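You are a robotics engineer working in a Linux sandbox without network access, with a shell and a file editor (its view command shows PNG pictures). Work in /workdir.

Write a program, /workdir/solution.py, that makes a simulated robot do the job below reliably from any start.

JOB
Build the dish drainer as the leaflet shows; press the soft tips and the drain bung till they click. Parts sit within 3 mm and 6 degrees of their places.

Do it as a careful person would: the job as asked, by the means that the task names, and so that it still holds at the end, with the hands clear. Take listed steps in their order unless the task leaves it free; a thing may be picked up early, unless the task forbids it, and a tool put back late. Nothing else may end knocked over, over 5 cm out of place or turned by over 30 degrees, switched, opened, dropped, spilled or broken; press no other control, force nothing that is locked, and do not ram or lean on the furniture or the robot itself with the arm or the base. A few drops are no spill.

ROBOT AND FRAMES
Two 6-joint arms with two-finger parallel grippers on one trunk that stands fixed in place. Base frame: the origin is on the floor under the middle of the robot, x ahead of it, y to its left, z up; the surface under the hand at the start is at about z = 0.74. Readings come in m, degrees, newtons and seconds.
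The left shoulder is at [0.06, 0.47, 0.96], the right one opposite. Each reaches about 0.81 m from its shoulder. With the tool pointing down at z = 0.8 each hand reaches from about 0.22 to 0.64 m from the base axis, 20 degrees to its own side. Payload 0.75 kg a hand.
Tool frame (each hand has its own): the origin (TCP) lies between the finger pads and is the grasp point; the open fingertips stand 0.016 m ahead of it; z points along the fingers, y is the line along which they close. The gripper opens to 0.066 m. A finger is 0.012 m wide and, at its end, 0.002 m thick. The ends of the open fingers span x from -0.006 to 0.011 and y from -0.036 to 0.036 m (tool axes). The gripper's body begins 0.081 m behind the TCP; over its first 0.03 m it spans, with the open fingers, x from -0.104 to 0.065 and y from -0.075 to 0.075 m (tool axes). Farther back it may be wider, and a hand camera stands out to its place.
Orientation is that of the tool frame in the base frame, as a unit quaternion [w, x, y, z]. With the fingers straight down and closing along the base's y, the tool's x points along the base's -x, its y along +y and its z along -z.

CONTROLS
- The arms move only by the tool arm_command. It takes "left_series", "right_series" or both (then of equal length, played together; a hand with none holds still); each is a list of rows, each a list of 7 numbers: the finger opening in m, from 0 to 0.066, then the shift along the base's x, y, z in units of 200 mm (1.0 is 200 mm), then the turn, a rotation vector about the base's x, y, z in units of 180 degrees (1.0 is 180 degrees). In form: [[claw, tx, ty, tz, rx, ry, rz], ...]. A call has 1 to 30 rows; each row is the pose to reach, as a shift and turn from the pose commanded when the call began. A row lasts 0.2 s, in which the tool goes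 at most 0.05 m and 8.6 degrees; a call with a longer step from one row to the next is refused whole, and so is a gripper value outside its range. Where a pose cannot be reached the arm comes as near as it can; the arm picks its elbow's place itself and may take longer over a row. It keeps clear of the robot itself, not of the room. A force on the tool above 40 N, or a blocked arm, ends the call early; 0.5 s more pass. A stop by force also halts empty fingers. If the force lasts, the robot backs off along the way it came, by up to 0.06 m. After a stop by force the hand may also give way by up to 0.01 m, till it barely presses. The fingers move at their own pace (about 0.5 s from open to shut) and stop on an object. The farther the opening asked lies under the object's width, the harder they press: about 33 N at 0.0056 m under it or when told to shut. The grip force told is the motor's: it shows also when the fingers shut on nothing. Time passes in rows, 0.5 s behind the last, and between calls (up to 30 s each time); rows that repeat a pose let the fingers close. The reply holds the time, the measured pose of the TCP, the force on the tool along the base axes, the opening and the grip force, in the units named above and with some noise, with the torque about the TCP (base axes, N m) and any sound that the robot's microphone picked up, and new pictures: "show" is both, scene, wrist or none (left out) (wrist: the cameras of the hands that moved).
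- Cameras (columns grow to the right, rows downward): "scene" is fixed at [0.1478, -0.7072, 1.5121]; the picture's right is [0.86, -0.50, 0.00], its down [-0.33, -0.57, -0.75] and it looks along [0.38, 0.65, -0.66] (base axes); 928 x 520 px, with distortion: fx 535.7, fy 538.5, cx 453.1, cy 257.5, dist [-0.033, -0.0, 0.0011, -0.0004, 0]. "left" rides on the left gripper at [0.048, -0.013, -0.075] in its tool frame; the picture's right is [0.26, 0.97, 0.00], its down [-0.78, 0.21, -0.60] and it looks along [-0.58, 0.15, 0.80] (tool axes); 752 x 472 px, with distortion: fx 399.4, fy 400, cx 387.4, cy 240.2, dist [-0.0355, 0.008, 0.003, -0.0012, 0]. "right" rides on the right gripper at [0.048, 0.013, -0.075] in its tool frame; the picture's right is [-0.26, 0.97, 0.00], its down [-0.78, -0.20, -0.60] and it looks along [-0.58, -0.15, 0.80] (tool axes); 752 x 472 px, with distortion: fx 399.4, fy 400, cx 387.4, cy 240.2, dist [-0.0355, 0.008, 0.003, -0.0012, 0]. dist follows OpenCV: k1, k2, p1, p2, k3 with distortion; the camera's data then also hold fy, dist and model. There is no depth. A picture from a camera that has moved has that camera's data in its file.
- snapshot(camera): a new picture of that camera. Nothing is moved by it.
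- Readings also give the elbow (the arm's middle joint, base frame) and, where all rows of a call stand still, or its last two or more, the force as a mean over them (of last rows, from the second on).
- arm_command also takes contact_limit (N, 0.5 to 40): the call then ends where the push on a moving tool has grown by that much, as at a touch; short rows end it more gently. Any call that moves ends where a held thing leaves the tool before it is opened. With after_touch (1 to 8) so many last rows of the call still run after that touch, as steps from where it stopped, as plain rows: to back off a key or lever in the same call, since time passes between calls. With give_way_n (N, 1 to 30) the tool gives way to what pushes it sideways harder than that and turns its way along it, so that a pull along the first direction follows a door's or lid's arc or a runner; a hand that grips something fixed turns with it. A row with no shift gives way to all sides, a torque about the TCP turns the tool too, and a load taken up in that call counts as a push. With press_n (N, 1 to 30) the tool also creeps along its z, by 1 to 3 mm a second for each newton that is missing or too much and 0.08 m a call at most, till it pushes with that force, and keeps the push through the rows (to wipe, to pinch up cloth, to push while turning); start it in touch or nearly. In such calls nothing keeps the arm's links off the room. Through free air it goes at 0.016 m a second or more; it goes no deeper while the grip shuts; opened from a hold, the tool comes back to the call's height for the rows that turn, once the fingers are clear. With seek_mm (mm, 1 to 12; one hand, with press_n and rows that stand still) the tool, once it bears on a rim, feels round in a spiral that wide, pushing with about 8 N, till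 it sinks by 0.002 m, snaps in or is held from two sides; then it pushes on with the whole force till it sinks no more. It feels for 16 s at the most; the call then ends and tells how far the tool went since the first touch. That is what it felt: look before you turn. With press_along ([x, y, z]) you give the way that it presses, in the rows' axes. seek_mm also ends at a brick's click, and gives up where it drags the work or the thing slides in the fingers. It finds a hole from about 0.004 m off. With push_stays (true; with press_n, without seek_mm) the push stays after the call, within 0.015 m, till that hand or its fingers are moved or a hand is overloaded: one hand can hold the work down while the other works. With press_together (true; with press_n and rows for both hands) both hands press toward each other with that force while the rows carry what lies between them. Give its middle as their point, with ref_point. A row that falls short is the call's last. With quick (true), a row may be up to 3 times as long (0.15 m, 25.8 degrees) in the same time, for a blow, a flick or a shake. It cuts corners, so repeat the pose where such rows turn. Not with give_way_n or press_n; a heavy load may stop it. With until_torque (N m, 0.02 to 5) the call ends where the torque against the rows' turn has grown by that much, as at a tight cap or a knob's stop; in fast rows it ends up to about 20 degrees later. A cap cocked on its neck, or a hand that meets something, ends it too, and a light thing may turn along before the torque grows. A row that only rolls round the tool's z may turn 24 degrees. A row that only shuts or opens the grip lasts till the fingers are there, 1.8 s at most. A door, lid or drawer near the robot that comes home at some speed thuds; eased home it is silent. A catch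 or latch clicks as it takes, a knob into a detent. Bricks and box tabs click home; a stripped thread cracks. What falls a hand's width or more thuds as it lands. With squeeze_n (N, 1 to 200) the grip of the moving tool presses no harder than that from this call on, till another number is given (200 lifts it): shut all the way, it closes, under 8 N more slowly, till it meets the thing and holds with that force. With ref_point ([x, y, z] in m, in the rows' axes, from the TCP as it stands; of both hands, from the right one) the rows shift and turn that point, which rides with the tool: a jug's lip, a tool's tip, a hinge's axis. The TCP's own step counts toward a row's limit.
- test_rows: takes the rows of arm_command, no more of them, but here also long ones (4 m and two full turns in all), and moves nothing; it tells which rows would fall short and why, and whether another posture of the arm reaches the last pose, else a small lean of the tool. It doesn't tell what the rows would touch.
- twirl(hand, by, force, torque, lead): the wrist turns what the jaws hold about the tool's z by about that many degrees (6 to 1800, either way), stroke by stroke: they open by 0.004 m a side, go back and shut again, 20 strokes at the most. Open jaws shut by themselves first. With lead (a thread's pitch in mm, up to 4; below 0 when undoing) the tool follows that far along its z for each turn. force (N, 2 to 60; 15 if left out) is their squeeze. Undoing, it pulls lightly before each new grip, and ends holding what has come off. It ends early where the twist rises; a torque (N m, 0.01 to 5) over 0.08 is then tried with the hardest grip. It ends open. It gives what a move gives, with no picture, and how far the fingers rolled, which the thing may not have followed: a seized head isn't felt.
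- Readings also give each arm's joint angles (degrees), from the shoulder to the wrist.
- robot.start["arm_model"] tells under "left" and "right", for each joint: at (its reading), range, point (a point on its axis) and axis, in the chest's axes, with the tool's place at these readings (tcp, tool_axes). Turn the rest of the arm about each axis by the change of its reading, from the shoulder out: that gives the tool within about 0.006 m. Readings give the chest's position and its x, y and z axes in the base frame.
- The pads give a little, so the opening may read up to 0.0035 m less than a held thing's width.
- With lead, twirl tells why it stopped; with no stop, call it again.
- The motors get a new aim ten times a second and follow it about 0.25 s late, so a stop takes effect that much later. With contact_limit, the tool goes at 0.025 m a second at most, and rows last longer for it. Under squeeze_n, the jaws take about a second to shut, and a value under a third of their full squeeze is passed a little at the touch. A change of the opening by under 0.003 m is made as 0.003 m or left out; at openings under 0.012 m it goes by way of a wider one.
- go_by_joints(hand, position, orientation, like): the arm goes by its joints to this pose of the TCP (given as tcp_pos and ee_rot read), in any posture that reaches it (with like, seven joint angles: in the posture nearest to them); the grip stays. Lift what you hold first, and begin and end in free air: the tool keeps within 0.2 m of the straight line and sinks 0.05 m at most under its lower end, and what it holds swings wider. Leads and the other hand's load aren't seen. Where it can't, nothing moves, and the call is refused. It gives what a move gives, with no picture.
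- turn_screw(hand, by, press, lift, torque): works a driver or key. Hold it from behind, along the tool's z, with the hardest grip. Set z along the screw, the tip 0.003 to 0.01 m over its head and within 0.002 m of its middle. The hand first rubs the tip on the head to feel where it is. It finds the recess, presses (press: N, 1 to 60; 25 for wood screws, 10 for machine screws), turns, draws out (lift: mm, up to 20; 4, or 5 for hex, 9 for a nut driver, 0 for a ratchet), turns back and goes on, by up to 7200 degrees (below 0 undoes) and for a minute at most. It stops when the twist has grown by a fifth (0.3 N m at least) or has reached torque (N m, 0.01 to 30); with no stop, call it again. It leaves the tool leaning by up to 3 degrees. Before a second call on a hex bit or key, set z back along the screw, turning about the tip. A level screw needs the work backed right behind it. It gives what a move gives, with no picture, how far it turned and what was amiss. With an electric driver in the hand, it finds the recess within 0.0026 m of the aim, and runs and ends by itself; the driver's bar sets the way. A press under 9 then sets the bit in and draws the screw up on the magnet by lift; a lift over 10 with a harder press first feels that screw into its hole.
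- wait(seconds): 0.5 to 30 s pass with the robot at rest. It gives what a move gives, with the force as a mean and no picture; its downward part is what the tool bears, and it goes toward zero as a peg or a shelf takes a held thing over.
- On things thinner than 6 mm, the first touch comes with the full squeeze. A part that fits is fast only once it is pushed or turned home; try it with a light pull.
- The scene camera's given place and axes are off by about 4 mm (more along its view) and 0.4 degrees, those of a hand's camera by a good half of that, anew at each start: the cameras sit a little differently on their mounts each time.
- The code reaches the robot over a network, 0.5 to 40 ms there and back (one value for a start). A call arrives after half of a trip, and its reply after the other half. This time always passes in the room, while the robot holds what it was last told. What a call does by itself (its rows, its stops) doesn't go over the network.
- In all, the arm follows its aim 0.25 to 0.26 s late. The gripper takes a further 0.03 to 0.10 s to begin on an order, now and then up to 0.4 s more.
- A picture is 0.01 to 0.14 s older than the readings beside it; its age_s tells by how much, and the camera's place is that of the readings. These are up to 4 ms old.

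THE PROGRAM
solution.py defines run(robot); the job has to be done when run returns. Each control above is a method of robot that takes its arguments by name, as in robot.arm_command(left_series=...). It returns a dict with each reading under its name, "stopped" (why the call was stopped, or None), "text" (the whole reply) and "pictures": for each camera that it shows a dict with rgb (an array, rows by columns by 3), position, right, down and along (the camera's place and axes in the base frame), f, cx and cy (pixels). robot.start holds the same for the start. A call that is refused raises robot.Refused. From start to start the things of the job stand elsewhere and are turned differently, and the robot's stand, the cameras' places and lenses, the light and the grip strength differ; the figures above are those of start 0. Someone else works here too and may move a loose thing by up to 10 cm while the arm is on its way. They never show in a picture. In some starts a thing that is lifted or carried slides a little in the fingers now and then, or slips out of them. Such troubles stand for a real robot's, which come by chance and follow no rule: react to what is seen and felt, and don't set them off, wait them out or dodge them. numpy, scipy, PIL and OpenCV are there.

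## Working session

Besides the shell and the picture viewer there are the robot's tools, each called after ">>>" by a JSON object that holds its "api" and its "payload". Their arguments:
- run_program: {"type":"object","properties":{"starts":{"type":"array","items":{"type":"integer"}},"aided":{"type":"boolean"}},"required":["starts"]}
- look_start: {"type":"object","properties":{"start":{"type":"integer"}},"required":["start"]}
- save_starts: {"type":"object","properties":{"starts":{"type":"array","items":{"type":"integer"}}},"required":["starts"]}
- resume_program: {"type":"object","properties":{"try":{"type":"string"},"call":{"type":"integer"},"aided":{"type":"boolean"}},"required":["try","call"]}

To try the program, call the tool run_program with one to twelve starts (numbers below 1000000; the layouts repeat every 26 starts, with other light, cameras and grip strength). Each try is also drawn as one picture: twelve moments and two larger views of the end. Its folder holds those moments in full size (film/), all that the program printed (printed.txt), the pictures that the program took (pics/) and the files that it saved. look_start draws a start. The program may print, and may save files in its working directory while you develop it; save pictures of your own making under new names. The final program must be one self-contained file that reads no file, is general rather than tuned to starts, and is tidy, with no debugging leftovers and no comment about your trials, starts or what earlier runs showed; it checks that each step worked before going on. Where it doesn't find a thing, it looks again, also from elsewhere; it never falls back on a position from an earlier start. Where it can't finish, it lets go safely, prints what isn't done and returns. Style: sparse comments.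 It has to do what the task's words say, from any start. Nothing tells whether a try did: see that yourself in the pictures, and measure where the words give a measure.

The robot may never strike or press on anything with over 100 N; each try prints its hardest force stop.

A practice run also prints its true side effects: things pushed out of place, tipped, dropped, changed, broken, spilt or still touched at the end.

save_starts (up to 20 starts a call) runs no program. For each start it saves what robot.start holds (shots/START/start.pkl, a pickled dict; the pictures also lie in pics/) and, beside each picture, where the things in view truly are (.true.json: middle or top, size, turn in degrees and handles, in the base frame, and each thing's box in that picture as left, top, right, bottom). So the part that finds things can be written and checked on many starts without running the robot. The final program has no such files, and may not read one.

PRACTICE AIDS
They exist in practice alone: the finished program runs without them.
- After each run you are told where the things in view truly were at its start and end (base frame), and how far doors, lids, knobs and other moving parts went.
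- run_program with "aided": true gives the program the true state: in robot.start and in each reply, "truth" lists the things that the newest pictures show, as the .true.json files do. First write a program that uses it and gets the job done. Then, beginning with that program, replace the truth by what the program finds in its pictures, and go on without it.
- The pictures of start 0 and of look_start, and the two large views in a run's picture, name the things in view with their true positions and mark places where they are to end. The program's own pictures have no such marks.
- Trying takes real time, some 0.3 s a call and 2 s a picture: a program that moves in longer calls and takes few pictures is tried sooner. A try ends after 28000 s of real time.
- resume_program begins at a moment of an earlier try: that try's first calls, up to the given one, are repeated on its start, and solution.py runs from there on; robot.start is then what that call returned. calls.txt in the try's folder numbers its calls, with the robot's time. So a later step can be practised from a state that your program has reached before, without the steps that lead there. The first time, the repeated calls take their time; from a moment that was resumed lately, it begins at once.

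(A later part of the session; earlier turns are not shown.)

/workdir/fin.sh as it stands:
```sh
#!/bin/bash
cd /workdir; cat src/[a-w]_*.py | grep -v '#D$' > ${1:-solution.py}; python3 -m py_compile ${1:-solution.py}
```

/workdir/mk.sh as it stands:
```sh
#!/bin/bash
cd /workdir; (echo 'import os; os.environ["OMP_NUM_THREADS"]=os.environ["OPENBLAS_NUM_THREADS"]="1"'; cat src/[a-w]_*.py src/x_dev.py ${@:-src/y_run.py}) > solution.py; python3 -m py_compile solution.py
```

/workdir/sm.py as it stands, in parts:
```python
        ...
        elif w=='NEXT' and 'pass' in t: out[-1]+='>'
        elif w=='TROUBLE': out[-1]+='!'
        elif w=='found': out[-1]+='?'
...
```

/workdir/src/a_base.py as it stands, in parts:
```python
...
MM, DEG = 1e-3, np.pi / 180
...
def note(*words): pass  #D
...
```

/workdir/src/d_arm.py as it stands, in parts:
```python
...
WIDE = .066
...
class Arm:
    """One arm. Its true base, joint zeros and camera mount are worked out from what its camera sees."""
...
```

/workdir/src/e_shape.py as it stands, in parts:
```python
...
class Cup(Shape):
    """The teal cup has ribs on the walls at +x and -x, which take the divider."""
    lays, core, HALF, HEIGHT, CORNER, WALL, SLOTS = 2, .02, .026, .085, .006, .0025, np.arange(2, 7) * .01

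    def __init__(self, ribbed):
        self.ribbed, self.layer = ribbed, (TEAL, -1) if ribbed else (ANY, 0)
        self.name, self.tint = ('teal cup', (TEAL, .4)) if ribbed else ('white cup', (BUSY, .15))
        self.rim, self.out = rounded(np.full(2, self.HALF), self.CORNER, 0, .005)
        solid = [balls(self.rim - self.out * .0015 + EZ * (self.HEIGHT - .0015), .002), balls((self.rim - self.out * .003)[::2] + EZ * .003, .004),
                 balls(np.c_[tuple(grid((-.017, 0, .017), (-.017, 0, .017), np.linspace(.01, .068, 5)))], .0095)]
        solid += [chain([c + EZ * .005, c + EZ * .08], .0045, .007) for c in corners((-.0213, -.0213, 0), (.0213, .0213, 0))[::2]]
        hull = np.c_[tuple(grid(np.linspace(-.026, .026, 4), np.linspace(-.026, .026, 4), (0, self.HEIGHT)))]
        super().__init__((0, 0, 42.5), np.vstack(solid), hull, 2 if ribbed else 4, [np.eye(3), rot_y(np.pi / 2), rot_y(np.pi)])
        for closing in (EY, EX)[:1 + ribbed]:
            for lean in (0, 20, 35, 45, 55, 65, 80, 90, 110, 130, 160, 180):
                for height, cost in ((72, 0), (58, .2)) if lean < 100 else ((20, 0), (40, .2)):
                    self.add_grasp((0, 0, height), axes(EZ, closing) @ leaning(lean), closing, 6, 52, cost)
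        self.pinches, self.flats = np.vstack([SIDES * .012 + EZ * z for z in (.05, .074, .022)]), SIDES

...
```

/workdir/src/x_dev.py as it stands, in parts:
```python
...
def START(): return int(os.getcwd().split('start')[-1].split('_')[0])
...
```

```bash
cd /workdir && cat > src/y_drop.py <<'EOF'


# practice only: lets parts fall, to exercise the recovery
DICE = np.random.default_rng(START())
KINDS = {'bung': 1, 'peg': 4, 'tip': 4, 'hoop': 6, 'white cup': 1, 'teal cup': 1, 'divider': 1}
DROP = {k: [int(DICE.integers(n)), int(DICE.integers(4, 24))] for k, n in KINDS.items()}
for k in DICE.permutation(list(KINDS))[:int(os.environ.get('KEEP', 3))]: DROP.pop(k)
note('DROPS', DROP)
SEEN = {k: [] for k in KINDS}
_send = Arm.send
def send(self, aims, **options):
    part = self.held
    if part and len(aims) > 3 and np.abs(np.array(aims[-1]) - self.aim).max() > 1.2 * DEG and not self.partner.held:
        name = part.shape.name
        if part not in SEEN[name]: SEEN[name].append(part)
        if name in DROP and SEEN[name].index(part) == DROP[name][0]:
            k = DROP[name][1]
            if k < len(aims):
                DROP.pop(name)
                _send(self, aims[:max(k, 1)])
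                note('DROP', name, part.middle * 1e3)
                self.opening = min(self.grip_width + .01, WIDE)
                _send(self, aims[max(k, 1) - 1:k + 2])
                _send(self, [self.aim] * 2)
                self.opening = 0
                return dict(_send(self, [self.aim] * 4), stopped='injected')
            DROP[name][1] -= len(aims)
    return _send(self, aims, **options)
Arm.send = send
EOF
./mk.sh src/y_drop.py && sed -i "s/elif w=='TROUBLE'/elif w=='DROP': out[-1]+='V'\n        elif w=='TROUBLE'/" sm.py && echo ok
```

```text
ok
```

>>> {"api": "run_program", "payload": {"starts": [300,301,302,303,304,305,306,307]}}

```text
start 300: the program ran to its end; ended at 1581 s after 830 calls; force stops 0; side effects: none; picture: runs/024_start300/film.png
truly, at the start (base frame, m): plate hoop middle [0.568, 0.368, 0.798], turned -90.0 degrees; plate hoop middle [0.568, 0.332, 0.798], turned -90.0 degrees; plate hoop middle [0.568, 0.296, 0.798], turned -90.0 degrees; plate hoop middle [0.568, 0.26, 0.798], turned -90.0 degrees; plate hoop middle [0.568, 0.224, 0.798], turned -90.0 degrees; plate hoop middle [0.568, 0.188, 0.798], turned -90.0 degrees; bamboo peg middle [0.583, -0.202, 0.802], turned 90.0 degrees; bamboo peg middle [0.583, -0.252, 0.802], turned 90.0 degrees; bamboo peg middle [0.583, -0.302, 0.802], turned 90.0 degrees; bamboo peg middle [0.583, -0.352, 0.802], turned 90.0 degrees; white cutlery cup middle [0.748, -0.247, 0.794], turned -167.0 degrees; teal cutlery cup middle [0.649, -0.245, 0.794], turned 12.0 degrees; orange cup divider middle [0.708, 0.293, 0.803], turned -90.0 degrees; soft peg tip middle [0.448, -0.141, 0.75], turned -55.0 degrees; soft peg tip middle [0.518, -0.373, 0.762], turned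 83.0 degrees; soft peg tip middle [0.465, -0.283, 0.762], turned 135.0 degrees
truly, at the end (base frame, m): plate hoop middle [0.556, -0.032, 0.804], turned -90.0 degrees; plate hoop middle [0.556, 0.0, 0.804], turned -90.0 degrees; plate hoop middle [0.556, 0.032, 0.804], turned -90.0 degrees; plate hoop middle [0.556, 0.064, 0.804], turned -90.0 degrees; plate hoop middle [0.556, 0.096, 0.804], turned -90.0 degrees; plate hoop middle [0.556, 0.128, 0.804], turned -90.0 degrees; bamboo peg middle [0.646, 0.071, 0.808], turned -134.0 degrees; bamboo peg middle [0.646, 0.019, 0.808], turned 151.0 degrees; bamboo peg middle [0.646, 0.123, 0.808], turned -91.0 degrees; bamboo peg middle [0.646, -0.033, 0.808], turned 165.0 degrees; white cutlery cup middle [0.63, -0.105, 0.8], turned -179.0 degrees; teal cutlery cup middle [0.56, -0.105, 0.8], turned -91.0 degrees; orange cup divider middle [0.794, 0.314, 0.751], turned 180.0 degrees; soft peg tip middle [0.646, 0.019, 0.855], turned -31.0 degrees; soft peg tip middle [0.646, 0.071, 0.855], turned -164.0 degrees; soft peg tip middle [0.646, -0.033, 0.855], turned 68.0 degrees
Trouble: the left arm was stopped: injected
Trouble: the tip is not where it was
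Trouble: the right arm was stopped: injected
Trouble: the right arm was stopped: injected
Trouble: the left arm was stopped: injected
Trouble: the divider cannot be taken
Trouble: the divider cannot be taken
Trouble: the divider cannot be taken
Trouble: the divider cannot be taken
Trouble: the divider cannot be taken
Trouble: the divider cannot be taken
Trouble: the divider cannot be taken
Trouble: the divider cannot be taken
Trouble: the divider cannot be taken
Trouble: the divider cannot be taken
Trouble: the divider cannot be taken
Trouble: the divider cannot be taken
Not done: the divider

start 301: the program ran to its end; ended at 1572 s after 834 calls; force stops 0; side effects: none; picture: runs/024_start301/film.png
truly, at the start (base frame, m): plate hoop middle [0.518, 0.368, 0.798], turned -90.0 degrees; plate hoop middle [0.518, 0.332, 0.798], turned -90.0 degrees; plate hoop middle [0.518, 0.296, 0.798], turned -90.0 degrees; plate hoop middle [0.518, 0.26, 0.798], turned -90.0 degrees; plate hoop middle [0.518, 0.224, 0.798], turned -90.0 degrees; plate hoop middle [0.518, 0.188, 0.798], turned -90.0 degrees; bamboo peg middle [0.533, -0.202, 0.802], turned 90.0 degrees; bamboo peg middle [0.533, -0.252, 0.802], turned 90.0 degrees; bamboo peg middle [0.533, -0.302, 0.802], turned 90.0 degrees; bamboo peg middle [0.533, -0.352, 0.802], turned 90.0 degrees; white cutlery cup middle [0.611, -0.466, 0.766], turned 110.0 degrees; teal cutlery cup middle [0.676, -0.077, 0.794], turned -122.0 degrees; orange cup divider middle [0.658, 0.293, 0.803], turned -90.0 degrees; soft peg tip middle [0.495, -0.181, 0.762], turned 128.0 degrees; soft peg tip middle [0.423, -0.284, 0.762], turned 19.0 degrees; soft peg tip middle [0.477, -0.445, 0.75], turned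 -165.0 degrees
truly, at the end (base frame, m): plate hoop middle [0.506, -0.033, 0.804], turned -90.0 degrees; plate hoop middle [0.506, -0.001, 0.804], turned -90.0 degrees; plate hoop middle [0.506, 0.031, 0.804], turned -90.0 degrees; plate hoop middle [0.506, 0.063, 0.804], turned -90.0 degrees; plate hoop middle [0.506, 0.095, 0.804], turned -89.0 degrees; plate hoop middle [0.506, 0.127, 0.804], turned -90.0 degrees; bamboo peg middle [0.597, 0.071, 0.808], turned 134.0 degrees; bamboo peg middle [0.597, 0.018, 0.808], turned 164.0 degrees; bamboo peg middle [0.596, 0.123, 0.808], turned -61.0 degrees; bamboo peg middle [0.597, -0.033, 0.808], turned -178.0 degrees; white cutlery cup middle [0.581, -0.106, 0.8], turned 90.0 degrees; teal cutlery cup middle [0.511, -0.106, 0.8], turned 91.0 degrees; orange cup divider middle [0.512, -0.106, 0.813], turned -89.0 degrees; soft peg tip middle [0.597, 0.071, 0.855], turned 75.0 degrees; soft peg tip middle [0.597, 0.018, 0.855], turned 90.0 degrees; soft peg tip middle [0.596, 0.123, 0.855], turned 150.0 degrees
Trouble: the right arm was stopped: injected
Trouble: the left arm was stopped: injected
Trouble: the right arm was stopped: injected
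Trouble: the left arm was stopped: injected
The dish drainer is built.

start 302: the program ran to its end; ended at 1463 s after 815 calls; force stops 0; side effects: none; picture: runs/024_start302/film.png
truly, at the start (base frame, m): plate hoop middle [0.518, 0.368, 0.798], turned -90.0 degrees; plate hoop middle [0.518, 0.332, 0.798], turned -90.0 degrees; plate hoop middle [0.518, 0.296, 0.798], turned -90.0 degrees; plate hoop middle [0.518, 0.26, 0.798], turned -90.0 degrees; plate hoop middle [0.518, 0.224, 0.798], turned -90.0 degrees; plate hoop middle [0.518, 0.188, 0.798], turned -90.0 degrees; bamboo peg middle [0.533, -0.252, 0.802], turned 90.0 degrees; bamboo peg middle [0.533, -0.302, 0.802], turned 90.0 degrees; bamboo peg middle [0.533, -0.352, 0.802], turned 90.0 degrees; white cutlery cup middle [0.65, -0.443, 0.782], turned 171.0 degrees; teal cutlery cup middle [0.689, -0.185, 0.794], turned 37.0 degrees; orange cup divider middle [0.658, 0.293, 0.803], turned -90.0 degrees; soft peg tip middle [0.412, -0.26, 0.762], turned -31.0 degrees; soft peg tip middle [0.461, -0.44, 0.751], turned 100.0 degrees; soft peg tip middle [0.361, -0.09, 0.751], turned 86.0 degrees; soft peg tip middle [0.586, -0.302, 0.762], turned -99.0 degrees
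truly, at the end (base frame, m): plate hoop middle [0.507, -0.033, 0.804], turned -90.0 degrees; plate hoop middle [0.507, -0.001, 0.804], turned -90.0 degrees; plate hoop middle [0.507, 0.031, 0.804], turned -90.0 degrees; plate hoop middle [0.506, 0.063, 0.804], turned -90.0 degrees; plate hoop middle [0.506, 0.095, 0.804], turned -90.0 degrees; plate hoop middle [0.506, 0.127, 0.804], turned -90.0 degrees; bamboo peg middle [0.596, 0.071, 0.808], turned 155.0 degrees; bamboo peg middle [0.597, 0.018, 0.808], turned 169.0 degrees; bamboo peg middle [0.596, 0.122, 0.808], turned -91.0 degrees; bamboo peg middle [0.597, -0.034, 0.808], turned -111.0 degrees; white cutlery cup middle [0.581, -0.106, 0.8], turned 179.0 degrees; teal cutlery cup middle [0.511, -0.106, 0.8], turned -90.0 degrees; orange cup divider middle [0.512, -0.106, 0.813], turned 90.0 degrees; soft peg tip middle [0.596, 0.071, 0.855], turned 63.0 degrees; soft peg tip middle [0.597, 0.018, 0.855], turned -169.0 degrees; soft peg tip middle [0.597, -0.034, 0.855], turned -178.0 degrees
Trouble: the left arm was stopped: injected
Trouble: the right arm was stopped: injected
Trouble: the right arm was stopped: injected
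Trouble: the right arm was stopped: injected
The dish drainer is built.

start 303: the program ran to its end; ended at 1554 s after 844 calls; force stops 0; side effects: none; picture: runs/024_start303/film.png
truly, at the start (base frame, m): plate hoop middle [0.518, 0.368, 0.798], turned -90.0 degrees; plate hoop middle [0.518, 0.332, 0.798], turned -90.0 degrees; plate hoop middle [0.518, 0.296, 0.798], turned -90.0 degrees; plate hoop middle [0.518, 0.26, 0.798], turned -90.0 degrees; plate hoop middle [0.518, 0.224, 0.798], turned -90.0 degrees; plate hoop middle [0.518, 0.188, 0.798], turned -90.0 degrees; bamboo peg middle [0.533, -0.202, 0.802], turned 90.0 degrees; bamboo peg middle [0.533, -0.252, 0.802], turned 90.0 degrees; bamboo peg middle [0.533, -0.302, 0.802], turned 90.0 degrees; bamboo peg middle [0.533, -0.352, 0.802], turned 90.0 degrees; white cutlery cup middle [0.597, -0.207, 0.794], turned -7.0 degrees; teal cutlery cup middle [0.677, -0.275, 0.794], turned -19.0 degrees; orange cup divider middle [0.658, 0.293, 0.803], turned -90.0 degrees; soft peg tip middle [0.412, -0.292, 0.762], turned 150.0 degrees; soft peg tip middle [0.564, -0.298, 0.762], turned -18.0 degrees; soft peg tip middle [0.398, -0.216, 0.75], turned -93.0 degrees
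truly, at the end (base frame, m): plate hoop middle [0.506, -0.032, 0.804], turned -90.0 degrees; plate hoop middle [0.506, 0.0, 0.804], turned -90.0 degrees; plate hoop middle [0.506, 0.032, 0.804], turned -90.0 degrees; plate hoop middle [0.506, 0.064, 0.804], turned -90.0 degrees; plate hoop middle [0.506, 0.096, 0.804], turned -90.0 degrees; plate hoop middle [0.506, 0.128, 0.804], turned -90.0 degrees; bamboo peg middle [0.591, -0.052, 0.769], turned -135.0 degrees; bamboo peg middle [0.597, 0.072, 0.808], turned -179.0 degrees; bamboo peg middle [0.596, 0.019, 0.808], turned 167.0 degrees; bamboo peg middle [0.596, 0.123, 0.808], turned -165.0 degrees; white cutlery cup middle [0.58, -0.105, 0.8], turned 90.0 degrees; teal cutlery cup middle [0.511, -0.104, 0.8], turned -90.0 degrees; orange cup divider middle [0.511, -0.104, 0.813], turned 90.0 degrees; soft peg tip middle [0.596, 0.019, 0.855], turned 74.0 degrees; soft peg tip middle [0.596, 0.123, 0.855], turned 61.0 degrees; soft peg tip middle [0.597, 0.072, 0.855], turned -45.0 degrees
Trouble: the left arm was stopped: injected
Trouble: the right arm was stopped: injected
Trouble: the peg cannot be taken
Trouble: the peg cannot be taken
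Trouble: the peg cannot be taken
Trouble: the peg cannot be taken
Trouble: the peg cannot be taken
Trouble: the peg cannot be taken
Trouble: the peg cannot be taken
Trouble: the peg cannot be taken
Trouble: the peg cannot be taken
Trouble: the peg cannot be taken
Trouble: the peg cannot be taken
Trouble: the peg cannot be taken
Trouble: the peg cannot be taken
Trouble: the peg cannot be taken
Trouble: the peg cannot be taken
Trouble: the peg cannot be taken
Trouble: the peg cannot be taken
Trouble: the peg cannot be taken
Trouble: the left arm was stopped: injected
Trouble: the right arm was stopped: injected
Trouble: the peg cannot be taken
Trouble: the peg cannot be taken
Trouble: the peg cannot be taken
Trouble: the peg cannot be taken
Trouble: the peg cannot be taken
Trouble: the peg cannot be taken
Not done: peg 4, the tip on peg 4

start 304: the program ran to its end; ended at 1930 s after 1060 calls; force stops 0; side effects: none; picture: runs/024_start304/film.png
truly, at the start (base frame, m): plate hoop middle [0.568, 0.418, 0.798], turned -90.0 degrees; plate hoop middle [0.568, 0.382, 0.798], turned -90.0 degrees; plate hoop middle [0.568, 0.346, 0.798], turned -90.0 degrees; plate hoop middle [0.568, 0.31, 0.798], turned -90.0 degrees; plate hoop middle [0.568, 0.274, 0.798], turned -90.0 degrees; plate hoop middle [0.568, 0.238, 0.798], turned -90.0 degrees; bamboo peg middle [0.583, -0.152, 0.802], turned 90.0 degrees; bamboo peg middle [0.583, -0.202, 0.802], turned 90.0 degrees; bamboo peg middle [0.583, -0.252, 0.802], turned 90.0 degrees; bamboo peg middle [0.583, -0.302, 0.802], turned 90.0 degrees; white cutlery cup middle [0.76, -0.258, 0.794], turned 5.0 degrees; teal cutlery cup middle [0.725, -0.119, 0.794], turned -9.0 degrees; orange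 cup divider middle [0.708, 0.343, 0.803], turned -90.0 degrees; soft peg tip middle [0.551, -0.242, 0.762], turned -159.0 degrees; soft peg tip middle [0.626, -0.254, 0.762], turned 178.0 degrees; soft peg tip middle [0.494, -0.264, 0.762], turned 14.0 degrees
truly, at the end (base frame, m): plate hoop middle [0.557, 0.018, 0.804], turned -90.0 degrees; plate hoop middle [0.557, 0.05, 0.804], turned -90.0 degrees; plate hoop middle [0.557, 0.082, 0.804], turned -90.0 degrees; plate hoop middle [0.558, 0.114, 0.804], turned -90.0 degrees; plate hoop middle [0.557, 0.146, 0.804], turned -90.0 degrees; plate hoop middle [0.558, 0.178, 0.804], turned -90.0 degrees; bamboo peg middle [0.647, 0.12, 0.808], turned -84.0 degrees; bamboo peg middle [0.647, 0.068, 0.808], turned -137.0 degrees; bamboo peg middle [0.648, 0.172, 0.808], turned -66.0 degrees; bamboo peg middle [0.647, 0.017, 0.808], turned 60.0 degrees; white cutlery cup middle [0.63, -0.056, 0.8], turned 0.0 degrees; teal cutlery cup middle [0.561, -0.055, 0.8], turned 91.0 degrees; orange cup divider middle [0.562, -0.055, 0.813], turned -89.0 degrees; soft peg tip middle [0.647, 0.068, 0.855], turned -44.0 degrees; soft peg tip middle [0.648, 0.173, 0.855], turned -63.0 degrees; soft peg tip middle [0.647, 0.12, 0.855], turned 97.0 degrees
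Trouble: the left arm was stopped: injected
Trouble: the right arm was stopped: injected
Trouble: the left arm was stopped: injected
Trouble: the left arm was stopped: injected
Trouble: the right arm cannot reach on
Trouble: the teal cup is not in its place any more
The dish drainer is built.

start 305: the program ran to its end; ended at 9718 s after 6539 calls; force stops 12, the hardest at 40 N; side effects: none; picture: runs/024_start305/film.png
truly, at the start (base frame, m): plate hoop middle [0.518, 0.368, 0.798], turned -90.0 degrees; plate hoop middle [0.518, 0.332, 0.798], turned -90.0 degrees; plate hoop middle [0.518, 0.296, 0.798], turned -90.0 degrees; plate hoop middle [0.518, 0.26, 0.798], turned -90.0 degrees; plate hoop middle [0.518, 0.224, 0.798], turned -90.0 degrees; plate hoop middle [0.518, 0.188, 0.798], turned -90.0 degrees; bamboo peg middle [0.533, -0.202, 0.802], turned 90.0 degrees; bamboo peg middle [0.533, -0.252, 0.802], turned 90.0 degrees; bamboo peg middle [0.533, -0.302, 0.802], turned 90.0 degrees; bamboo peg middle [0.533, -0.352, 0.802], turned 90.0 degrees; white cutlery cup middle [0.677, -0.159, 0.794], turned -123.0 degrees; teal cutlery cup middle [0.761, -0.289, 0.782], turned -100.0 degrees; orange cup divider middle [0.658, 0.293, 0.803], turned -90.0 degrees; soft peg tip middle [0.498, -0.265, 0.762], turned 45.0 degrees; soft peg tip middle [0.397, -0.061, 0.75], turned 61.0 degrees; soft peg tip middle [0.563, -0.338, 0.762], turned 53.0 degrees
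truly, at the end (base frame, m): plate hoop middle [0.538, 0.2, 0.797], turned -92.0 degrees; plate hoop middle [0.537, 0.164, 0.797], turned -92.0 degrees; plate hoop middle [0.536, 0.14, 0.797], turned -92.0 degrees; plate hoop middle [0.534, 0.104, 0.797], turned -92.0 degrees; plate hoop middle [0.534, 0.067, 0.762], turned 33.0 degrees; plate hoop middle [0.53, -0.026, 0.771], turned 97.0 degrees; bamboo peg middle [0.653, -0.123, 0.759], turned 28.0 degrees; bamboo peg middle [0.527, -0.419, 0.802], turned 92.0 degrees; bamboo peg middle [0.525, -0.469, 0.802], turned 92.0 degrees; bamboo peg middle [0.523, -0.519, 0.802], turned 92.0 degrees; white cutlery cup middle [0.307, -0.18, 0.766], turned -120.0 degrees; teal cutlery cup middle [0.31, 0.007, 0.782], turned 59.0 degrees; orange cup divider middle [0.64, 0.128, 0.774], turned -92.0 degrees; soft peg tip middle [0.495, -0.425, 0.762], turned 43.0 degrees; soft peg tip middle [0.674, -0.165, 0.762], turned -153.0 degrees; soft peg tip middle [0.557, -0.5, 0.762], turned 50.0 degrees
 cannot be taken
Trouble: the peg cannot be taken
Trouble: the peg cannot be taken
Trouble: the peg cannot be taken
Trouble: the peg cannot be taken
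Trouble: the peg cannot be taken
Trouble: the peg cannot be taken
Trouble: the peg cannot be taken
Trouble: the peg cannot be taken
Trouble: the hoop cannot be taken
Trouble: the hoop cannot be taken
Trouble: the hoop cannot be taken
Trouble: the hoop cannot be taken
Trouble: the hoop cannot be taken
Trouble: the hoop cannot be taken
Trouble: the hoop cannot be taken
Trouble: the hoop cannot be taken
Trouble: the hoop cannot be taken
Trouble: the hoop cannot be taken
Trouble: the hoop cannot be taken
Trouble: the hoop cannot be taken
Trouble: the hoop cannot be taken
Trouble: the hoop cannot be taken
Trouble: the hoop cannot be taken
Trouble: the hoop cannot be taken
Trouble: the hoop cannot be taken
Trouble: the hoop cannot be taken
Trouble: the hoop cannot be taken
Trouble: the hoop cannot be taken
Trouble: the hoop cannot be taken
Trouble: the hoop cannot be taken
Trouble: the hoop cannot be taken
Trouble: the hoop cannot be taken
Trouble: the white cup does not go in
Trouble: the white cup does not go in
Trouble: the white cup does not go in
Trouble: the white cup does not go in
Trouble: the teal cup does not go in
Trouble: the teal cup does not go in
Trouble: the teal cup does not go in
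Trouble: the teal cup does not go in
Trouble: the bung does not go in
Trouble: the bung does not go in
Trouble: the peg cannot be taken
Trouble: the peg cannot be taken
Trouble: the peg cannot be taken
Trouble: the peg cannot be taken
Trouble: the peg cannot be taken
Trouble: the peg cannot be taken
Trouble: the peg cannot be taken
Trouble: the peg cannot be taken
Trouble: the hoop cannot be taken
Trouble: the hoop cannot be taken
Trouble: the hoop cannot be taken
Trouble: the hoop cannot be taken
Trouble: the hoop cannot be taken
Trouble: the hoop cannot be taken
Trouble: the hoop cannot be taken
Trouble: the hoop cannot be taken
Trouble: the hoop cannot be taken
Trouble: the hoop cannot be taken
Trouble: the hoop cannot be taken
Trouble: the hoop cannot be taken
Trouble: the white cup does not go in
Trouble: the white cup does not go in
Trouble: the teal cup does not go in
Trouble: the teal cup does not go in
Not done: the drain bung, peg 2, peg 3, peg 1, peg 4, the tip on peg 2, the tip on peg 3, the tip on peg 1, the tip on peg 4, hoop 6, hoop 5, hoop 4, hoop 3, hoop 2, hoop 1, the white cup, the teal cup, the divider

start 306: the program ran to its end; ended at 6227 s after 3117 calls; force stops 19, the hardest at 41 N; side effects: drainer cup0 is still touched; picture: runs/024_start306/film.png
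truly, at the start (base frame, m): plate hoop middle [0.518, 0.368, 0.798], turned -90.0 degrees; plate hoop middle [0.518, 0.332, 0.798], turned -90.0 degrees; plate hoop middle [0.518, 0.296, 0.798], turned -90.0 degrees; plate hoop middle [0.518, 0.26, 0.798], turned -90.0 degrees; plate hoop middle [0.518, 0.224, 0.798], turned -90.0 degrees; plate hoop middle [0.518, 0.188, 0.798], turned -90.0 degrees; bamboo peg middle [0.533, -0.202, 0.802], turned 90.0 degrees; bamboo peg middle [0.533, -0.252, 0.802], turned 90.0 degrees; bamboo peg middle [0.533, -0.302, 0.802], turned 90.0 degrees; bamboo peg middle [0.533, -0.352, 0.802], turned 90.0 degrees; white cutlery cup middle [0.624, -0.213, 0.794], turned -13.0 degrees; teal cutlery cup middle [0.676, -0.392, 0.794], turned 36.0 degrees; orange cup divider middle [0.658, 0.293, 0.803], turned -90.0 degrees; soft peg tip middle [0.414, -0.251, 0.762], turned -18.0 degrees; soft peg tip middle [0.437, -0.359, 0.762], turned -148.0 degrees; soft peg tip middle [0.362, -0.201, 0.749], turned -5.0 degrees
truly, at the end (base frame, m): plate hoop middle [0.515, -0.078, 0.804], turned 16.0 degrees; plate hoop middle [0.448, -0.06, 0.771], turned 117.0 degrees; plate hoop middle [0.448, -0.097, 0.804], turned 16.0 degrees; plate hoop middle [0.334, 0.05, 0.797], turned -103.0 degrees; plate hoop middle [0.348, 0.033, 0.801], turned -74.0 degrees; plate hoop middle [0.354, 0.011, 0.798], turned -74.0 degrees; bamboo peg middle [0.389, -0.02, 0.808], turned -116.0 degrees; bamboo peg middle [0.438, -0.006, 0.808], turned -66.0 degrees; bamboo peg middle [0.288, 0.052, 0.759], turned 116.0 degrees; bamboo peg middle [0.488, 0.008, 0.808], turned -55.0 degrees; white cutlery cup middle [0.318, -0.496, 1.06], turned 85.0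 degrees; teal cutlery cup middle [0.309, -0.343, 0.782], turned -64.0 degrees; orange cup divider middle [0.213, 0.018, 0.742], turned -70.0 degrees; soft peg tip middle [0.438, -0.006, 0.855], turned -173.0 degrees; soft peg tip middle [0.488, 0.008, 0.855], turned 52.0 degrees; soft peg tip middle [0.389, -0.02, 0.855], turned 99.0 degrees
rouble: the teal cup does not go in
Trouble: the bung does not go in
Trouble: the bung does not go in
Trouble: the left arm was stopped: stopped in row 13 (left hand): the force on the tool passed its limit at 40 N (the readings are from after the stop); the commanded pose is now the measured one
Trouble: the peg is not to be found
Trouble: the peg is not to be found
Trouble: the peg is not where it was
Trouble: the peg is not to be found
Trouble: the peg is not to be found
Trouble: the peg is not to be found
Trouble: the left arm was stopped: stopped in row 8 (left hand): the force on the tool passed its limit at 40 N (the readings are from after the stop); the commanded pose is now the measured one
Trouble: the hoop cannot be taken
Trouble: the hoop cannot be taken
Trouble: the hoop cannot be taken
Trouble: the hoop cannot be taken
Trouble: the hoop cannot be taken
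Trouble: the hoop cannot be taken
Trouble: the hoop cannot be taken
Trouble: the hoop cannot be taken
Trouble: the hoop cannot be taken
Trouble: the hoop cannot be taken
Trouble: the hoop cannot be taken
Trouble: the hoop cannot be taken
Trouble: the left arm was stopped: stopped in row 4 (left hand): the held thing left the tool; the commanded pose is now the measured one
Trouble: the white cup is not to be found
Trouble: the right arm was stopped: stopped in row 5 (right hand): the force on the tool passed its limit at 40 N (the readings are from after the stop); the commanded pose is now the measured one
Trouble: the right arm was stopped: stopped in row 13 (right hand): the force on the tool passed its limit at 40 N (the readings are from after the stop); the commanded pose is now the measured one
Trouble: the right arm was stopped: stopped in row 6 (right hand): the force on the tool passed its limit at 40 N (the readings are from after the stop); the commanded pose is now the measured one
Trouble: the right arm was stopped: stopped in row 5 (right hand): the force on the tool passed its limit at 40 N (the readings are from after the stop); the commanded pose is now the measured one
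Trouble: the right arm was stopped: stopped in row 10 (right hand): the force on the tool passed its limit at 40 N (the readings are from after the stop); the commanded pose is now the measured one
Not done: the drain bung, peg 2, peg 3, peg 1, peg 4, the tip on peg 2, the tip on peg 3, the tip on peg 1, the tip on peg 4, hoop 6, hoop 5, hoop 4, hoop 3, hoop 2, hoop 1, the white cup, the teal cup, the divider

start 307: the program ran to its end; ended at 1614 s after 862 calls; force stops 0; side effects: none; picture: runs/024_start307/film.png
truly, at the start (base frame, m): plate hoop middle [0.518, 0.368, 0.798], turned -90.0 degrees; plate hoop middle [0.518, 0.332, 0.798], turned -90.0 degrees; plate hoop middle [0.518, 0.296, 0.798], turned -90.0 degrees; plate hoop middle [0.518, 0.26, 0.798], turned -90.0 degrees; plate hoop middle [0.518, 0.224, 0.798], turned -90.0 degrees; plate hoop middle [0.518, 0.188, 0.798], turned -90.0 degrees; bamboo peg middle [0.533, -0.202, 0.802], turned 90.0 degrees; bamboo peg middle [0.533, -0.252, 0.802], turned 90.0 degrees; bamboo peg middle [0.533, -0.302, 0.802], turned 90.0 degrees; bamboo peg middle [0.533, -0.352, 0.802], turned 90.0 degrees; white cutlery cup middle [0.637, -0.434, 0.788], turned -132.0 degrees; teal cutlery cup middle [0.683, -0.225, 0.794], turned 172.0 degrees; orange cup divider middle [0.658, 0.293, 0.803], turned -90.0 degrees; soft peg tip middle [0.666, -0.051, 0.762], turned -146.0 degrees; soft peg tip middle [0.429, -0.247, 0.762], turned -31.0 degrees; soft peg tip middle [0.574, -0.393, 0.762], turned -66.0 degrees
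truly, at the end (base frame, m): plate hoop middle [0.507, -0.033, 0.804], turned -90.0 degrees; plate hoop middle [0.506, -0.001, 0.804], turned -90.0 degrees; plate hoop middle [0.507, 0.031, 0.804], turned -90.0 degrees; plate hoop middle [0.507, 0.063, 0.804], turned -90.0 degrees; plate hoop middle [0.506, 0.095, 0.804], turned -90.0 degrees; plate hoop middle [0.518, 0.194, 0.797], turned -90.0 degrees; bamboo peg middle [0.596, 0.071, 0.808], turned 148.0 degrees; bamboo peg middle [0.597, 0.018, 0.808], turned 165.0 degrees; bamboo peg middle [0.596, 0.123, 0.808], turned -68.0 degrees; bamboo peg middle [0.597, -0.033, 0.808], turned 179.0 degrees; white cutlery cup middle [0.541, -0.228, 0.789], turned -94.0 degrees; teal cutlery cup middle [0.511, -0.105, 0.8], turned -90.0 degrees; orange cup divider middle [0.282, 0.005, 0.742], turned -152.0 degrees; soft peg tip middle [0.596, 0.123, 0.855], turned 24.0 degrees; soft peg tip middle [0.596, 0.071, 0.855], turned 60.0 degrees; soft peg tip middle [0.597, -0.033, 0.855], turned -74.0 degrees
Trouble: the left arm was stopped: injected
Trouble: the right arm was stopped: injected
Trouble: the hoop is not where it was
Trouble: the hoop is not to be found
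Trouble: the hoop cannot be taken
Trouble: the hoop cannot be taken
Trouble: the hoop cannot be taken
Trouble: the hoop cannot be taken
Trouble: the hoop cannot be taken
Trouble: the right arm was stopped: injected
Trouble: the white cup cannot be taken
Trouble: the white cup cannot be taken
Trouble: the white cup cannot be taken
Trouble: the white cup cannot be taken
Trouble: the white cup cannot be taken
Trouble: the white cup cannot be taken
Trouble: the white cup cannot be taken
Trouble: the white cup cannot be taken
Trouble: the left arm was stopped: injected
Trouble: the divider cannot be taken
Trouble: the divider cannot be taken
Trouble: the divider cannot be taken
Trouble: the divider cannot be taken
Trouble: the divider cannot be taken
Trouble: the divider cannot be taken
Trouble: the white cup cannot be taken
Trouble: the hoop cannot be taken
Trouble: the hoop cannot be taken
Trouble: the hoop cannot be taken
Trouble: the hoop cannot be taken
Trouble: the white cup cannot be taken
Trouble: the white cup cannot be taken
Trouble: the white cup cannot be taken
Trouble: the white cup cannot be taken
Trouble: the white cup cannot be taken
Trouble: the divider cannot be taken
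Trouble: the divider cannot be taken
Trouble: the divider cannot be taken
Trouble: the divider cannot be taken
Trouble: the white cup cannot be taken
Trouble: the hoop cannot be taken
Trouble: the hoop cannot be taken
Trouble: the white cup cannot be taken
Trouble: the white cup cannot be taken
Trouble: the white cup cannot be taken
Trouble: the divider cannot be taken
Trouble: the divider cannot be taken
Not done: hoop 1, the white cup, the divider
```

```bash
cd /workdir; python3 sm.py 024 | cut -c1-420; for s in 300 301 302 303 304 305 306 307; do echo == $s; grep -E "DROP |found " runs/024_start$s/log.txt | awk -F'|' '{split($1,a," "); if (a[1]>25) print}' | head -9 | sed 's/array//g' | cut -c1-130; done
```

```text
start300  BfV! B?f_s P>s Ps P>s Ps T_s Ts T! T?V#! T?f_s Ts Hs Hs Hs Hs Hs Hs Ws CV! C?s D>V#! D?! D! D! D! D! D! D! D! D! D! D! D! 1581s ['the divider'] 
start301  Bs Pf_s Ps P>s Ps TV! T?s Ts T_s Ts Hs Hs HV! H?s Hs Hs Hs WV! W?s C_s D>V#! D?>s 1572s [] 
start302  BV! B?s Ps Ps P>s PV#! P?s Ts T_s T_s T_s Hs Hs Hs Hs Hs Hs WV! W?s CV#! C?_s D>s 1463s [] 
start303  BfV! B?f__s PV#! P?! P! P! Ps P! P! P! P! Ps P! P! P! P! P>s P! P! P! P! P! P! P! Ts Ts T_s Hs Hs Hs Hs HV! H?s Hs Ws CV! C?_s D>s P! P! P! P! P! P! 1554s ['peg 4', 'the tip on peg 4'] 
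start304  BfV! B?f__s Pf_>s P>s P>V#! P?>s Ps T_s T_s T_s Ts Hs Hs HV! H?s Hs Hs Hs Ws Cs DV! D>>s! D>>! C>ss D>>s 1930s [] 
start305  BfV! B?V! Bf! Bf#! Bf#! Bf#! Bf#! Psssss>ssssss! Pssssss! Pssssss! Pssssss! Pssssss! Pssssss! Pssssss! Pssssss! Pssssss! Pssssss! Pssssss! Pssssss! Pssssss! Pssssss! Pssssss! Pssssss! Pssssss! Pssssss! Pssssss! Pssssss! Pssssss! Pssssss! P>>ssssss! Pss#! Ps T?s H! H??! H???! H???! H! H??! H??! H???! H???! H???! H?#! H! H! H! H???! H?! H! H! H! H! H! H! H! H! H! H! H! H! H! H! H! H! H! H! H! H! H! H! H! H! H
start306  BV#! BfV! B?_s PV! P?s Ps P>s Ps Ts Ts T_s Ts Hs Hs Hss H! H??! H?! H! H! H?>#! H>#! H>#! H! H! H! H??! H! H! H! H! H! H! H! H! H! WV#! W?f_ssssss! Wssssss! W_ssssss! Wssssss! Wssssss! Wssssss! C#! C#! C#! C#! C#! C#! C#!#! B_?##! B?#_#! B#! B_#! P??! P???! P???! P???! P????! P????! P???! P???! P?????! P???! P???! P???! P???! P???! P???! P????! H?! H! H! H! H! H! H! H! H! H! H! H! H! H! H! H! H! H! H! H! H!
start307  BfV#! B?f_s Pf_s Ps P>V! P??>s Ps Ts Ts Ts Ts Hs Hs Hs Hs Hs H! H??! H?! H! H! H! H! WV! W??! W! W! W! W! W! C!s D!V! D>>>_! D! D! D! D! D! H!! H! H! H! W! W! W! W! D!! D! D! D! H!! H! W! W! D!! D! 1614s ['hoop 1', 'the white cup', 'the divider'] 
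== 300
34 97| DROP bung [156.53 217.2   26.6 ]
46 122| found bung (([165.94, 216.59,  21.39]), ([-0.9 ,  0.43,  0.03]))
366 725| found tip (([  87.17, -353.22,   21.91]), ([-0.02, -0.02,  1.  ]))
381 757| DROP tip [  48.4  -279.08  121.8 ]
392 780| found tip (([  25.11, -304.1 ,   21.3 ]), ([0.32, 0.95, 0.03]))
714 1323| DROP teal cup [ -10.06 -248.63  114.82]
726 1348| found teal cup (([ -89.97, -213.5 ,   38.7 ]), ([-0.97,  0.24, -0.  ]))
772 1446| DROP divider [ 89.41 321.36 256.98]
783 1467| found divider (([215.14, 312.15,   6.91]), ([ 0.86, -0.49, -0.15]))
== 301
235 454| DROP tip [ -35.87 -186.04   65.9 ]
246 476| found tip (([ -36.2 , -184.7 ,   22.67]), ([-0.02,  0.06,  1.  ]))
485 900| DROP hoop [-11.78 293.23 107.99]
497 924| found hoop (([-10.33, 293.08,  64.76]), ([-0., -0.,  1.]))
640 1184| DROP white cup [-144.67 -196.99   71.84]
652 1210| found white cup (([-179.03, -172.7 ,   27.75]), ([ 0.5 , -0.87,  0.  ]))
758 1424| DROP divider [ 11.34 301.89 316.22]
770 1450| found divider (([ 51.26, 324.69,  25.95]), ([ 0.98,  0.01, -0.19]))
== 302
37 104| DROP bung [-128.19  191.21   63.97]
48 126| found bung (([-178.61,  195.52,    9.59]), ([0.52, 0.85, 0.05]))
190 361| DROP peg [  62.13 -190.18  242.  ]
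202 388| found peg (([  47.33, -237.04,   17.66]), ([-0.28, -0.96, -0.  ]))
639 1130| DROP white cup [ 110.01 -370.    118.96]
651 1156| found white cup (([ 110.25, -369.57,   54.28]), ([0., 0., 1.]))
691 1228| DROP teal cup [   9.31 -181.03  203.3 ]
703 1254| found teal cup (([  24.19, -173.32,   63.74]), ([0.09, 0.37, 0.93]))
== 303
34 98| DROP bung [183.41 357.63  65.13]
45 119| found bung (([188.73, 356.32,  22.06]), ([-0.21,  0.98, -0.04]))
118 264| DROP peg [ 54.77 -27.31 211.73]
128 285| found peg (([ 63.31, -56.37,  30.2 ]), ([ 0.68, -0.72,  0.11]))
547 972| DROP hoop [-10.87 220.57  97.86]
560 1001| found hoop (([-10.55, 220.89,  64.31]), ([-0.,  0.,  1.]))
685 1215| DROP teal cup [ 125.76 -247.19  103.32]
697 1240| found teal cup (([ 157.07, -257.26,   54.71]), ([ 0.02, -0.01,  1.  ]))
== 304
34 97| DROP bung [ 22.21 110.22 110.42]
45 117| found bung (([ 40.43, 118.29,  28.4 ]), ([ 0.11,  0.99, -0.03]))
241 482| DROP peg [-105.96 -279.64  266.21]
253 509| found peg (([ -68.31, -266.58,   17.95]), ([0.95, 0.32, 0.  ]))
596 1105| DROP hoop [-10.98 291.75  70.67]
608 1128| found hoop (([-11.33, 293.  ,  65.52]), ([0.03, 0.02, 1.  ]))
820 1461| DROP divider [130.06 290.75  82.87]
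== 305
35 93| DROP bung [214.54 325.73  49.87]
46 114| found bung (([210.3 , 286.28,   9.37]), ([0.27, 0.96, 0.01]))
58 139| DROP divider [133.01 289.33  70.08]
2418 3075| found tip (([-157.75,  -74.94,   11.59]), ([ 0.  , -0.06,  1.  ]))
2469 3176| found hoop (([  9.28, 217.82,  13.22]), ([ 0.02, -1.  , -0.04]))
2475 3203| found hoop (([ 34.44, 141.8 ,  21.06]), ([ 1.  , -0.05, -0.01]))
2482 3228| found hoop (([-10.5 , 228.09,  19.02]), ([-0.01, -1.  ,  0.07]))
2487 3252| found hoop (([ 81.36, 243.19,  15.3 ]), ([-0.97, -0.22,  0.  ]))
2492 3274| found hoop (([  6.51, 269.59,  10.39]), ([-1.  ,  0.06, -0.08]))
== 306
38 105| DROP divider [-111.19   70.57  246.05]
55 136| DROP bung [-14.29 228.88 180.02]
66 158| found bung (([-78.53, 253.12,  21.12]), ([ 0.76,  0.65, -0.02]))
124 276| DROP peg [   6.69 -203.6    71.31]
135 297| found peg (([   4.12, -205.01,   62.55]), ([0.02, 0.  , 1.  ]))
546 1000| found hoop (([-11.5 , 230.02,  15.33]), ([-1.  , -0.  ,  0.01]))
551 1022| found hoop (([-47.63, 123.28,  30.27]), ([0.01, 0.99, 0.15]))
558 1046| found hoop (([ 67.54, 112.6 ,  18.99]), ([ 1.  , -0.01, -0.02]))
576 1095| found hoop (([-51.34, 111.79,  24.34]), ([-1.  ,  0.01,  0.04]))
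== 307
37 103| DROP bung [-36.91 158.88 169.02]
48 124| found bung (([-60.66, 170.08,  21.18]), ([-0.98, -0.21,  0.05]))
201 402| DROP peg [   5.88 -304.24  103.12]
213 427| found peg None
220 446| found peg (([   5.31, -305.02,   62.88]), ([-0.02, -0.01,  1.  ]))
637 1146| found hoop (([-62.73, 108.48,  17.79]), ([-1.  , -0.01, -0.  ]))
642 1171| found hoop (([-70.22,  76.9 ,  22.43]), ([-1.  ,  0.01, -0.  ]))
649 1193| found hoop (([ 62.26, 111.94,  22.05]), ([ 1.  , -0.01, -0.01]))
673 1241| DROP white cup [  55.44 -148.21  114.6 ]
```

```bash
cd /workdir && for d in runs/023_start219 runs/024*; do echo $d $(stat -c '%y' $d/film.png | cut -c12-19) $(stat -c '%y' $d/log.txt | cut -c12-19); done; mv src/y_drop.py src/z_drop.py; ./fin.sh && grep -c "DROP\|note(" solution.py; tail -15 solution.py
```

```text
runs/023_start219 00:00:00 11:07:30
runs/024_start300 00:00:00 11:48:34
runs/024_start301 00:00:00 11:49:10
runs/024_start302 00:00:00 11:46:17
runs/024_start303 00:00:00 11:48:17
runs/024_start304 00:00:00 11:59:00
runs/024_start305 00:00:00 17:19:15
runs/024_start306 00:00:00 13:42:49
runs/024_start307 00:00:00 11:49:12
0
        self.attempt(self.empty_hands)
        for arm in self.arms:
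            self.attempt(self.travel, arm, arm.park)


def run(robot):
    try:
        job = Job(robot)
    except (Trouble, robot.Refused) as trouble:
        print('Nothing is built:', trouble)
        return
    job.attempt(job.work)
    job.finish()
    undone = [seat.name for seat in job.seats if not seat.part]
    print('Not done: ' + ', '.join(undone) if undone else 'The dish drainer is built.')
```

>>> {"api": "run_program", "payload": {"starts": [401,402]}}

```text
start 401: the program ran to its end; ended at 1338 s after 721 calls; force stops 0; side effects: none; picture: runs/025_start401/film.png
truly, at the start (base frame, m): plate hoop middle [0.518, 0.368, 0.798], turned -90.0 degrees; plate hoop middle [0.518, 0.332, 0.798], turned -90.0 degrees; plate hoop middle [0.518, 0.296, 0.798], turned -90.0 degrees; plate hoop middle [0.518, 0.26, 0.798], turned -90.0 degrees; plate hoop middle [0.518, 0.224, 0.798], turned -90.0 degrees; plate hoop middle [0.518, 0.188, 0.798], turned -90.0 degrees; bamboo peg middle [0.533, -0.202, 0.802], turned 90.0 degrees; bamboo peg middle [0.533, -0.252, 0.802], turned 90.0 degrees; bamboo peg middle [0.533, -0.302, 0.802], turned 90.0 degrees; bamboo peg middle [0.533, -0.352, 0.802], turned 90.0 degrees; white cutlery cup middle [0.711, -0.271, 0.794], turned -77.0 degrees; teal cutlery cup middle [0.699, -0.381, 0.794], turned -171.0 degrees; orange cup divider middle [0.658, 0.293, 0.803], turned -90.0 degrees; soft peg tip middle [0.395, -0.093, 0.75], turned -179.0 degrees; soft peg tip middle [0.415, -0.407, 0.75], turned -90.0 degrees; soft peg tip middle [0.48, -0.242, 0.762], turned 157.0 degrees
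truly, at the end (base frame, m): plate hoop middle [0.507, -0.032, 0.804], turned -90.0 degrees; plate hoop middle [0.506, 0.002, 0.804], turned -90.0 degrees; plate hoop middle [0.506, 0.032, 0.804], turned -90.0 degrees; plate hoop middle [0.507, 0.064, 0.804], turned -90.0 degrees; plate hoop middle [0.507, 0.096, 0.804], turned -90.0 degrees; plate hoop middle [0.507, 0.128, 0.804], turned -90.0 degrees; bamboo peg middle [0.597, 0.071, 0.808], turned 166.0 degrees; bamboo peg middle [0.597, 0.019, 0.808], turned 165.0 degrees; bamboo peg middle [0.596, 0.123, 0.808], turned -15.0 degrees; bamboo peg middle [0.597, -0.032, 0.808], turned 173.0 degrees; white cutlery cup middle [0.582, -0.104, 0.8], turned -90.0 degrees; teal cutlery cup middle [0.511, -0.104, 0.8], turned 89.0 degrees; orange cup divider middle [0.512, -0.104, 0.813], turned 89.0 degrees; soft peg tip middle [0.597, -0.032, 0.855], turned -151.0 degrees; soft peg tip middle [0.597, 0.071, 0.855], turned -110.0 degrees; soft peg tip middle [0.597, 0.019, 0.855], turned -123.0 degrees
The dish drainer is built.

start 402: the program ran to its end; ended at 1257 s after 695 calls; force stops 0; side effects: none; picture: runs/025_start402/film.png
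truly, at the start (base frame, m): plate hoop middle [0.518, 0.368, 0.798], turned -90.0 degrees; plate hoop middle [0.518, 0.332, 0.798], turned -90.0 degrees; plate hoop middle [0.518, 0.296, 0.798], turned -90.0 degrees; plate hoop middle [0.518, 0.26, 0.798], turned -90.0 degrees; plate hoop middle [0.518, 0.224, 0.798], turned -90.0 degrees; plate hoop middle [0.518, 0.188, 0.798], turned -90.0 degrees; bamboo peg middle [0.533, -0.202, 0.802], turned 90.0 degrees; bamboo peg middle [0.533, -0.252, 0.802], turned 90.0 degrees; bamboo peg middle [0.533, -0.302, 0.802], turned 90.0 degrees; bamboo peg middle [0.533, -0.352, 0.802], turned 90.0 degrees; white cutlery cup middle [0.681, -0.201, 0.794], turned -108.0 degrees; teal cutlery cup middle [0.693, -0.105, 0.794], turned 62.0 degrees; orange cup divider middle [0.658, 0.293, 0.803], turned -90.0 degrees; soft peg tip middle [0.398, -0.141, 0.75], turned 62.0 degrees; soft peg tip middle [0.495, -0.221, 0.762], turned 152.0 degrees; soft peg tip middle [0.585, -0.205, 0.762], turned -130.0 degrees
truly, at the end (base frame, m): plate hoop middle [0.506, -0.033, 0.804], turned -90.0 degrees; plate hoop middle [0.506, -0.001, 0.804], turned -90.0 degrees; plate hoop middle [0.506, 0.031, 0.804], turned -90.0 degrees; plate hoop middle [0.506, 0.063, 0.804], turned -90.0 degrees; plate hoop middle [0.506, 0.095, 0.804], turned -90.0 degrees; plate hoop middle [0.506, 0.127, 0.804], turned -90.0 degrees; bamboo peg middle [0.596, 0.071, 0.808], turned 163.0 degrees; bamboo peg middle [0.597, 0.019, 0.808], turned 169.0 degrees; bamboo peg middle [0.596, 0.123, 0.808], turned -16.0 degrees; bamboo peg middle [0.597, -0.033, 0.808], turned 165.0 degrees; white cutlery cup middle [0.581, -0.105, 0.8], turned 0.0 degrees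; teal cutlery cup middle [0.511, -0.105, 0.8], turned 90.0 degrees; orange cup divider middle [0.512, -0.105, 0.813], turned 91.0 degrees; soft peg tip middle [0.596, 0.071, 0.855], turned 169.0 degrees; soft peg tip middle [0.597, 0.019, 0.855], turned -111.0 degrees; soft peg tip middle [0.596, 0.123, 0.855], turned -51.0 degrees
Trouble: the teal cup is not where it was
The dish drainer is built.
```

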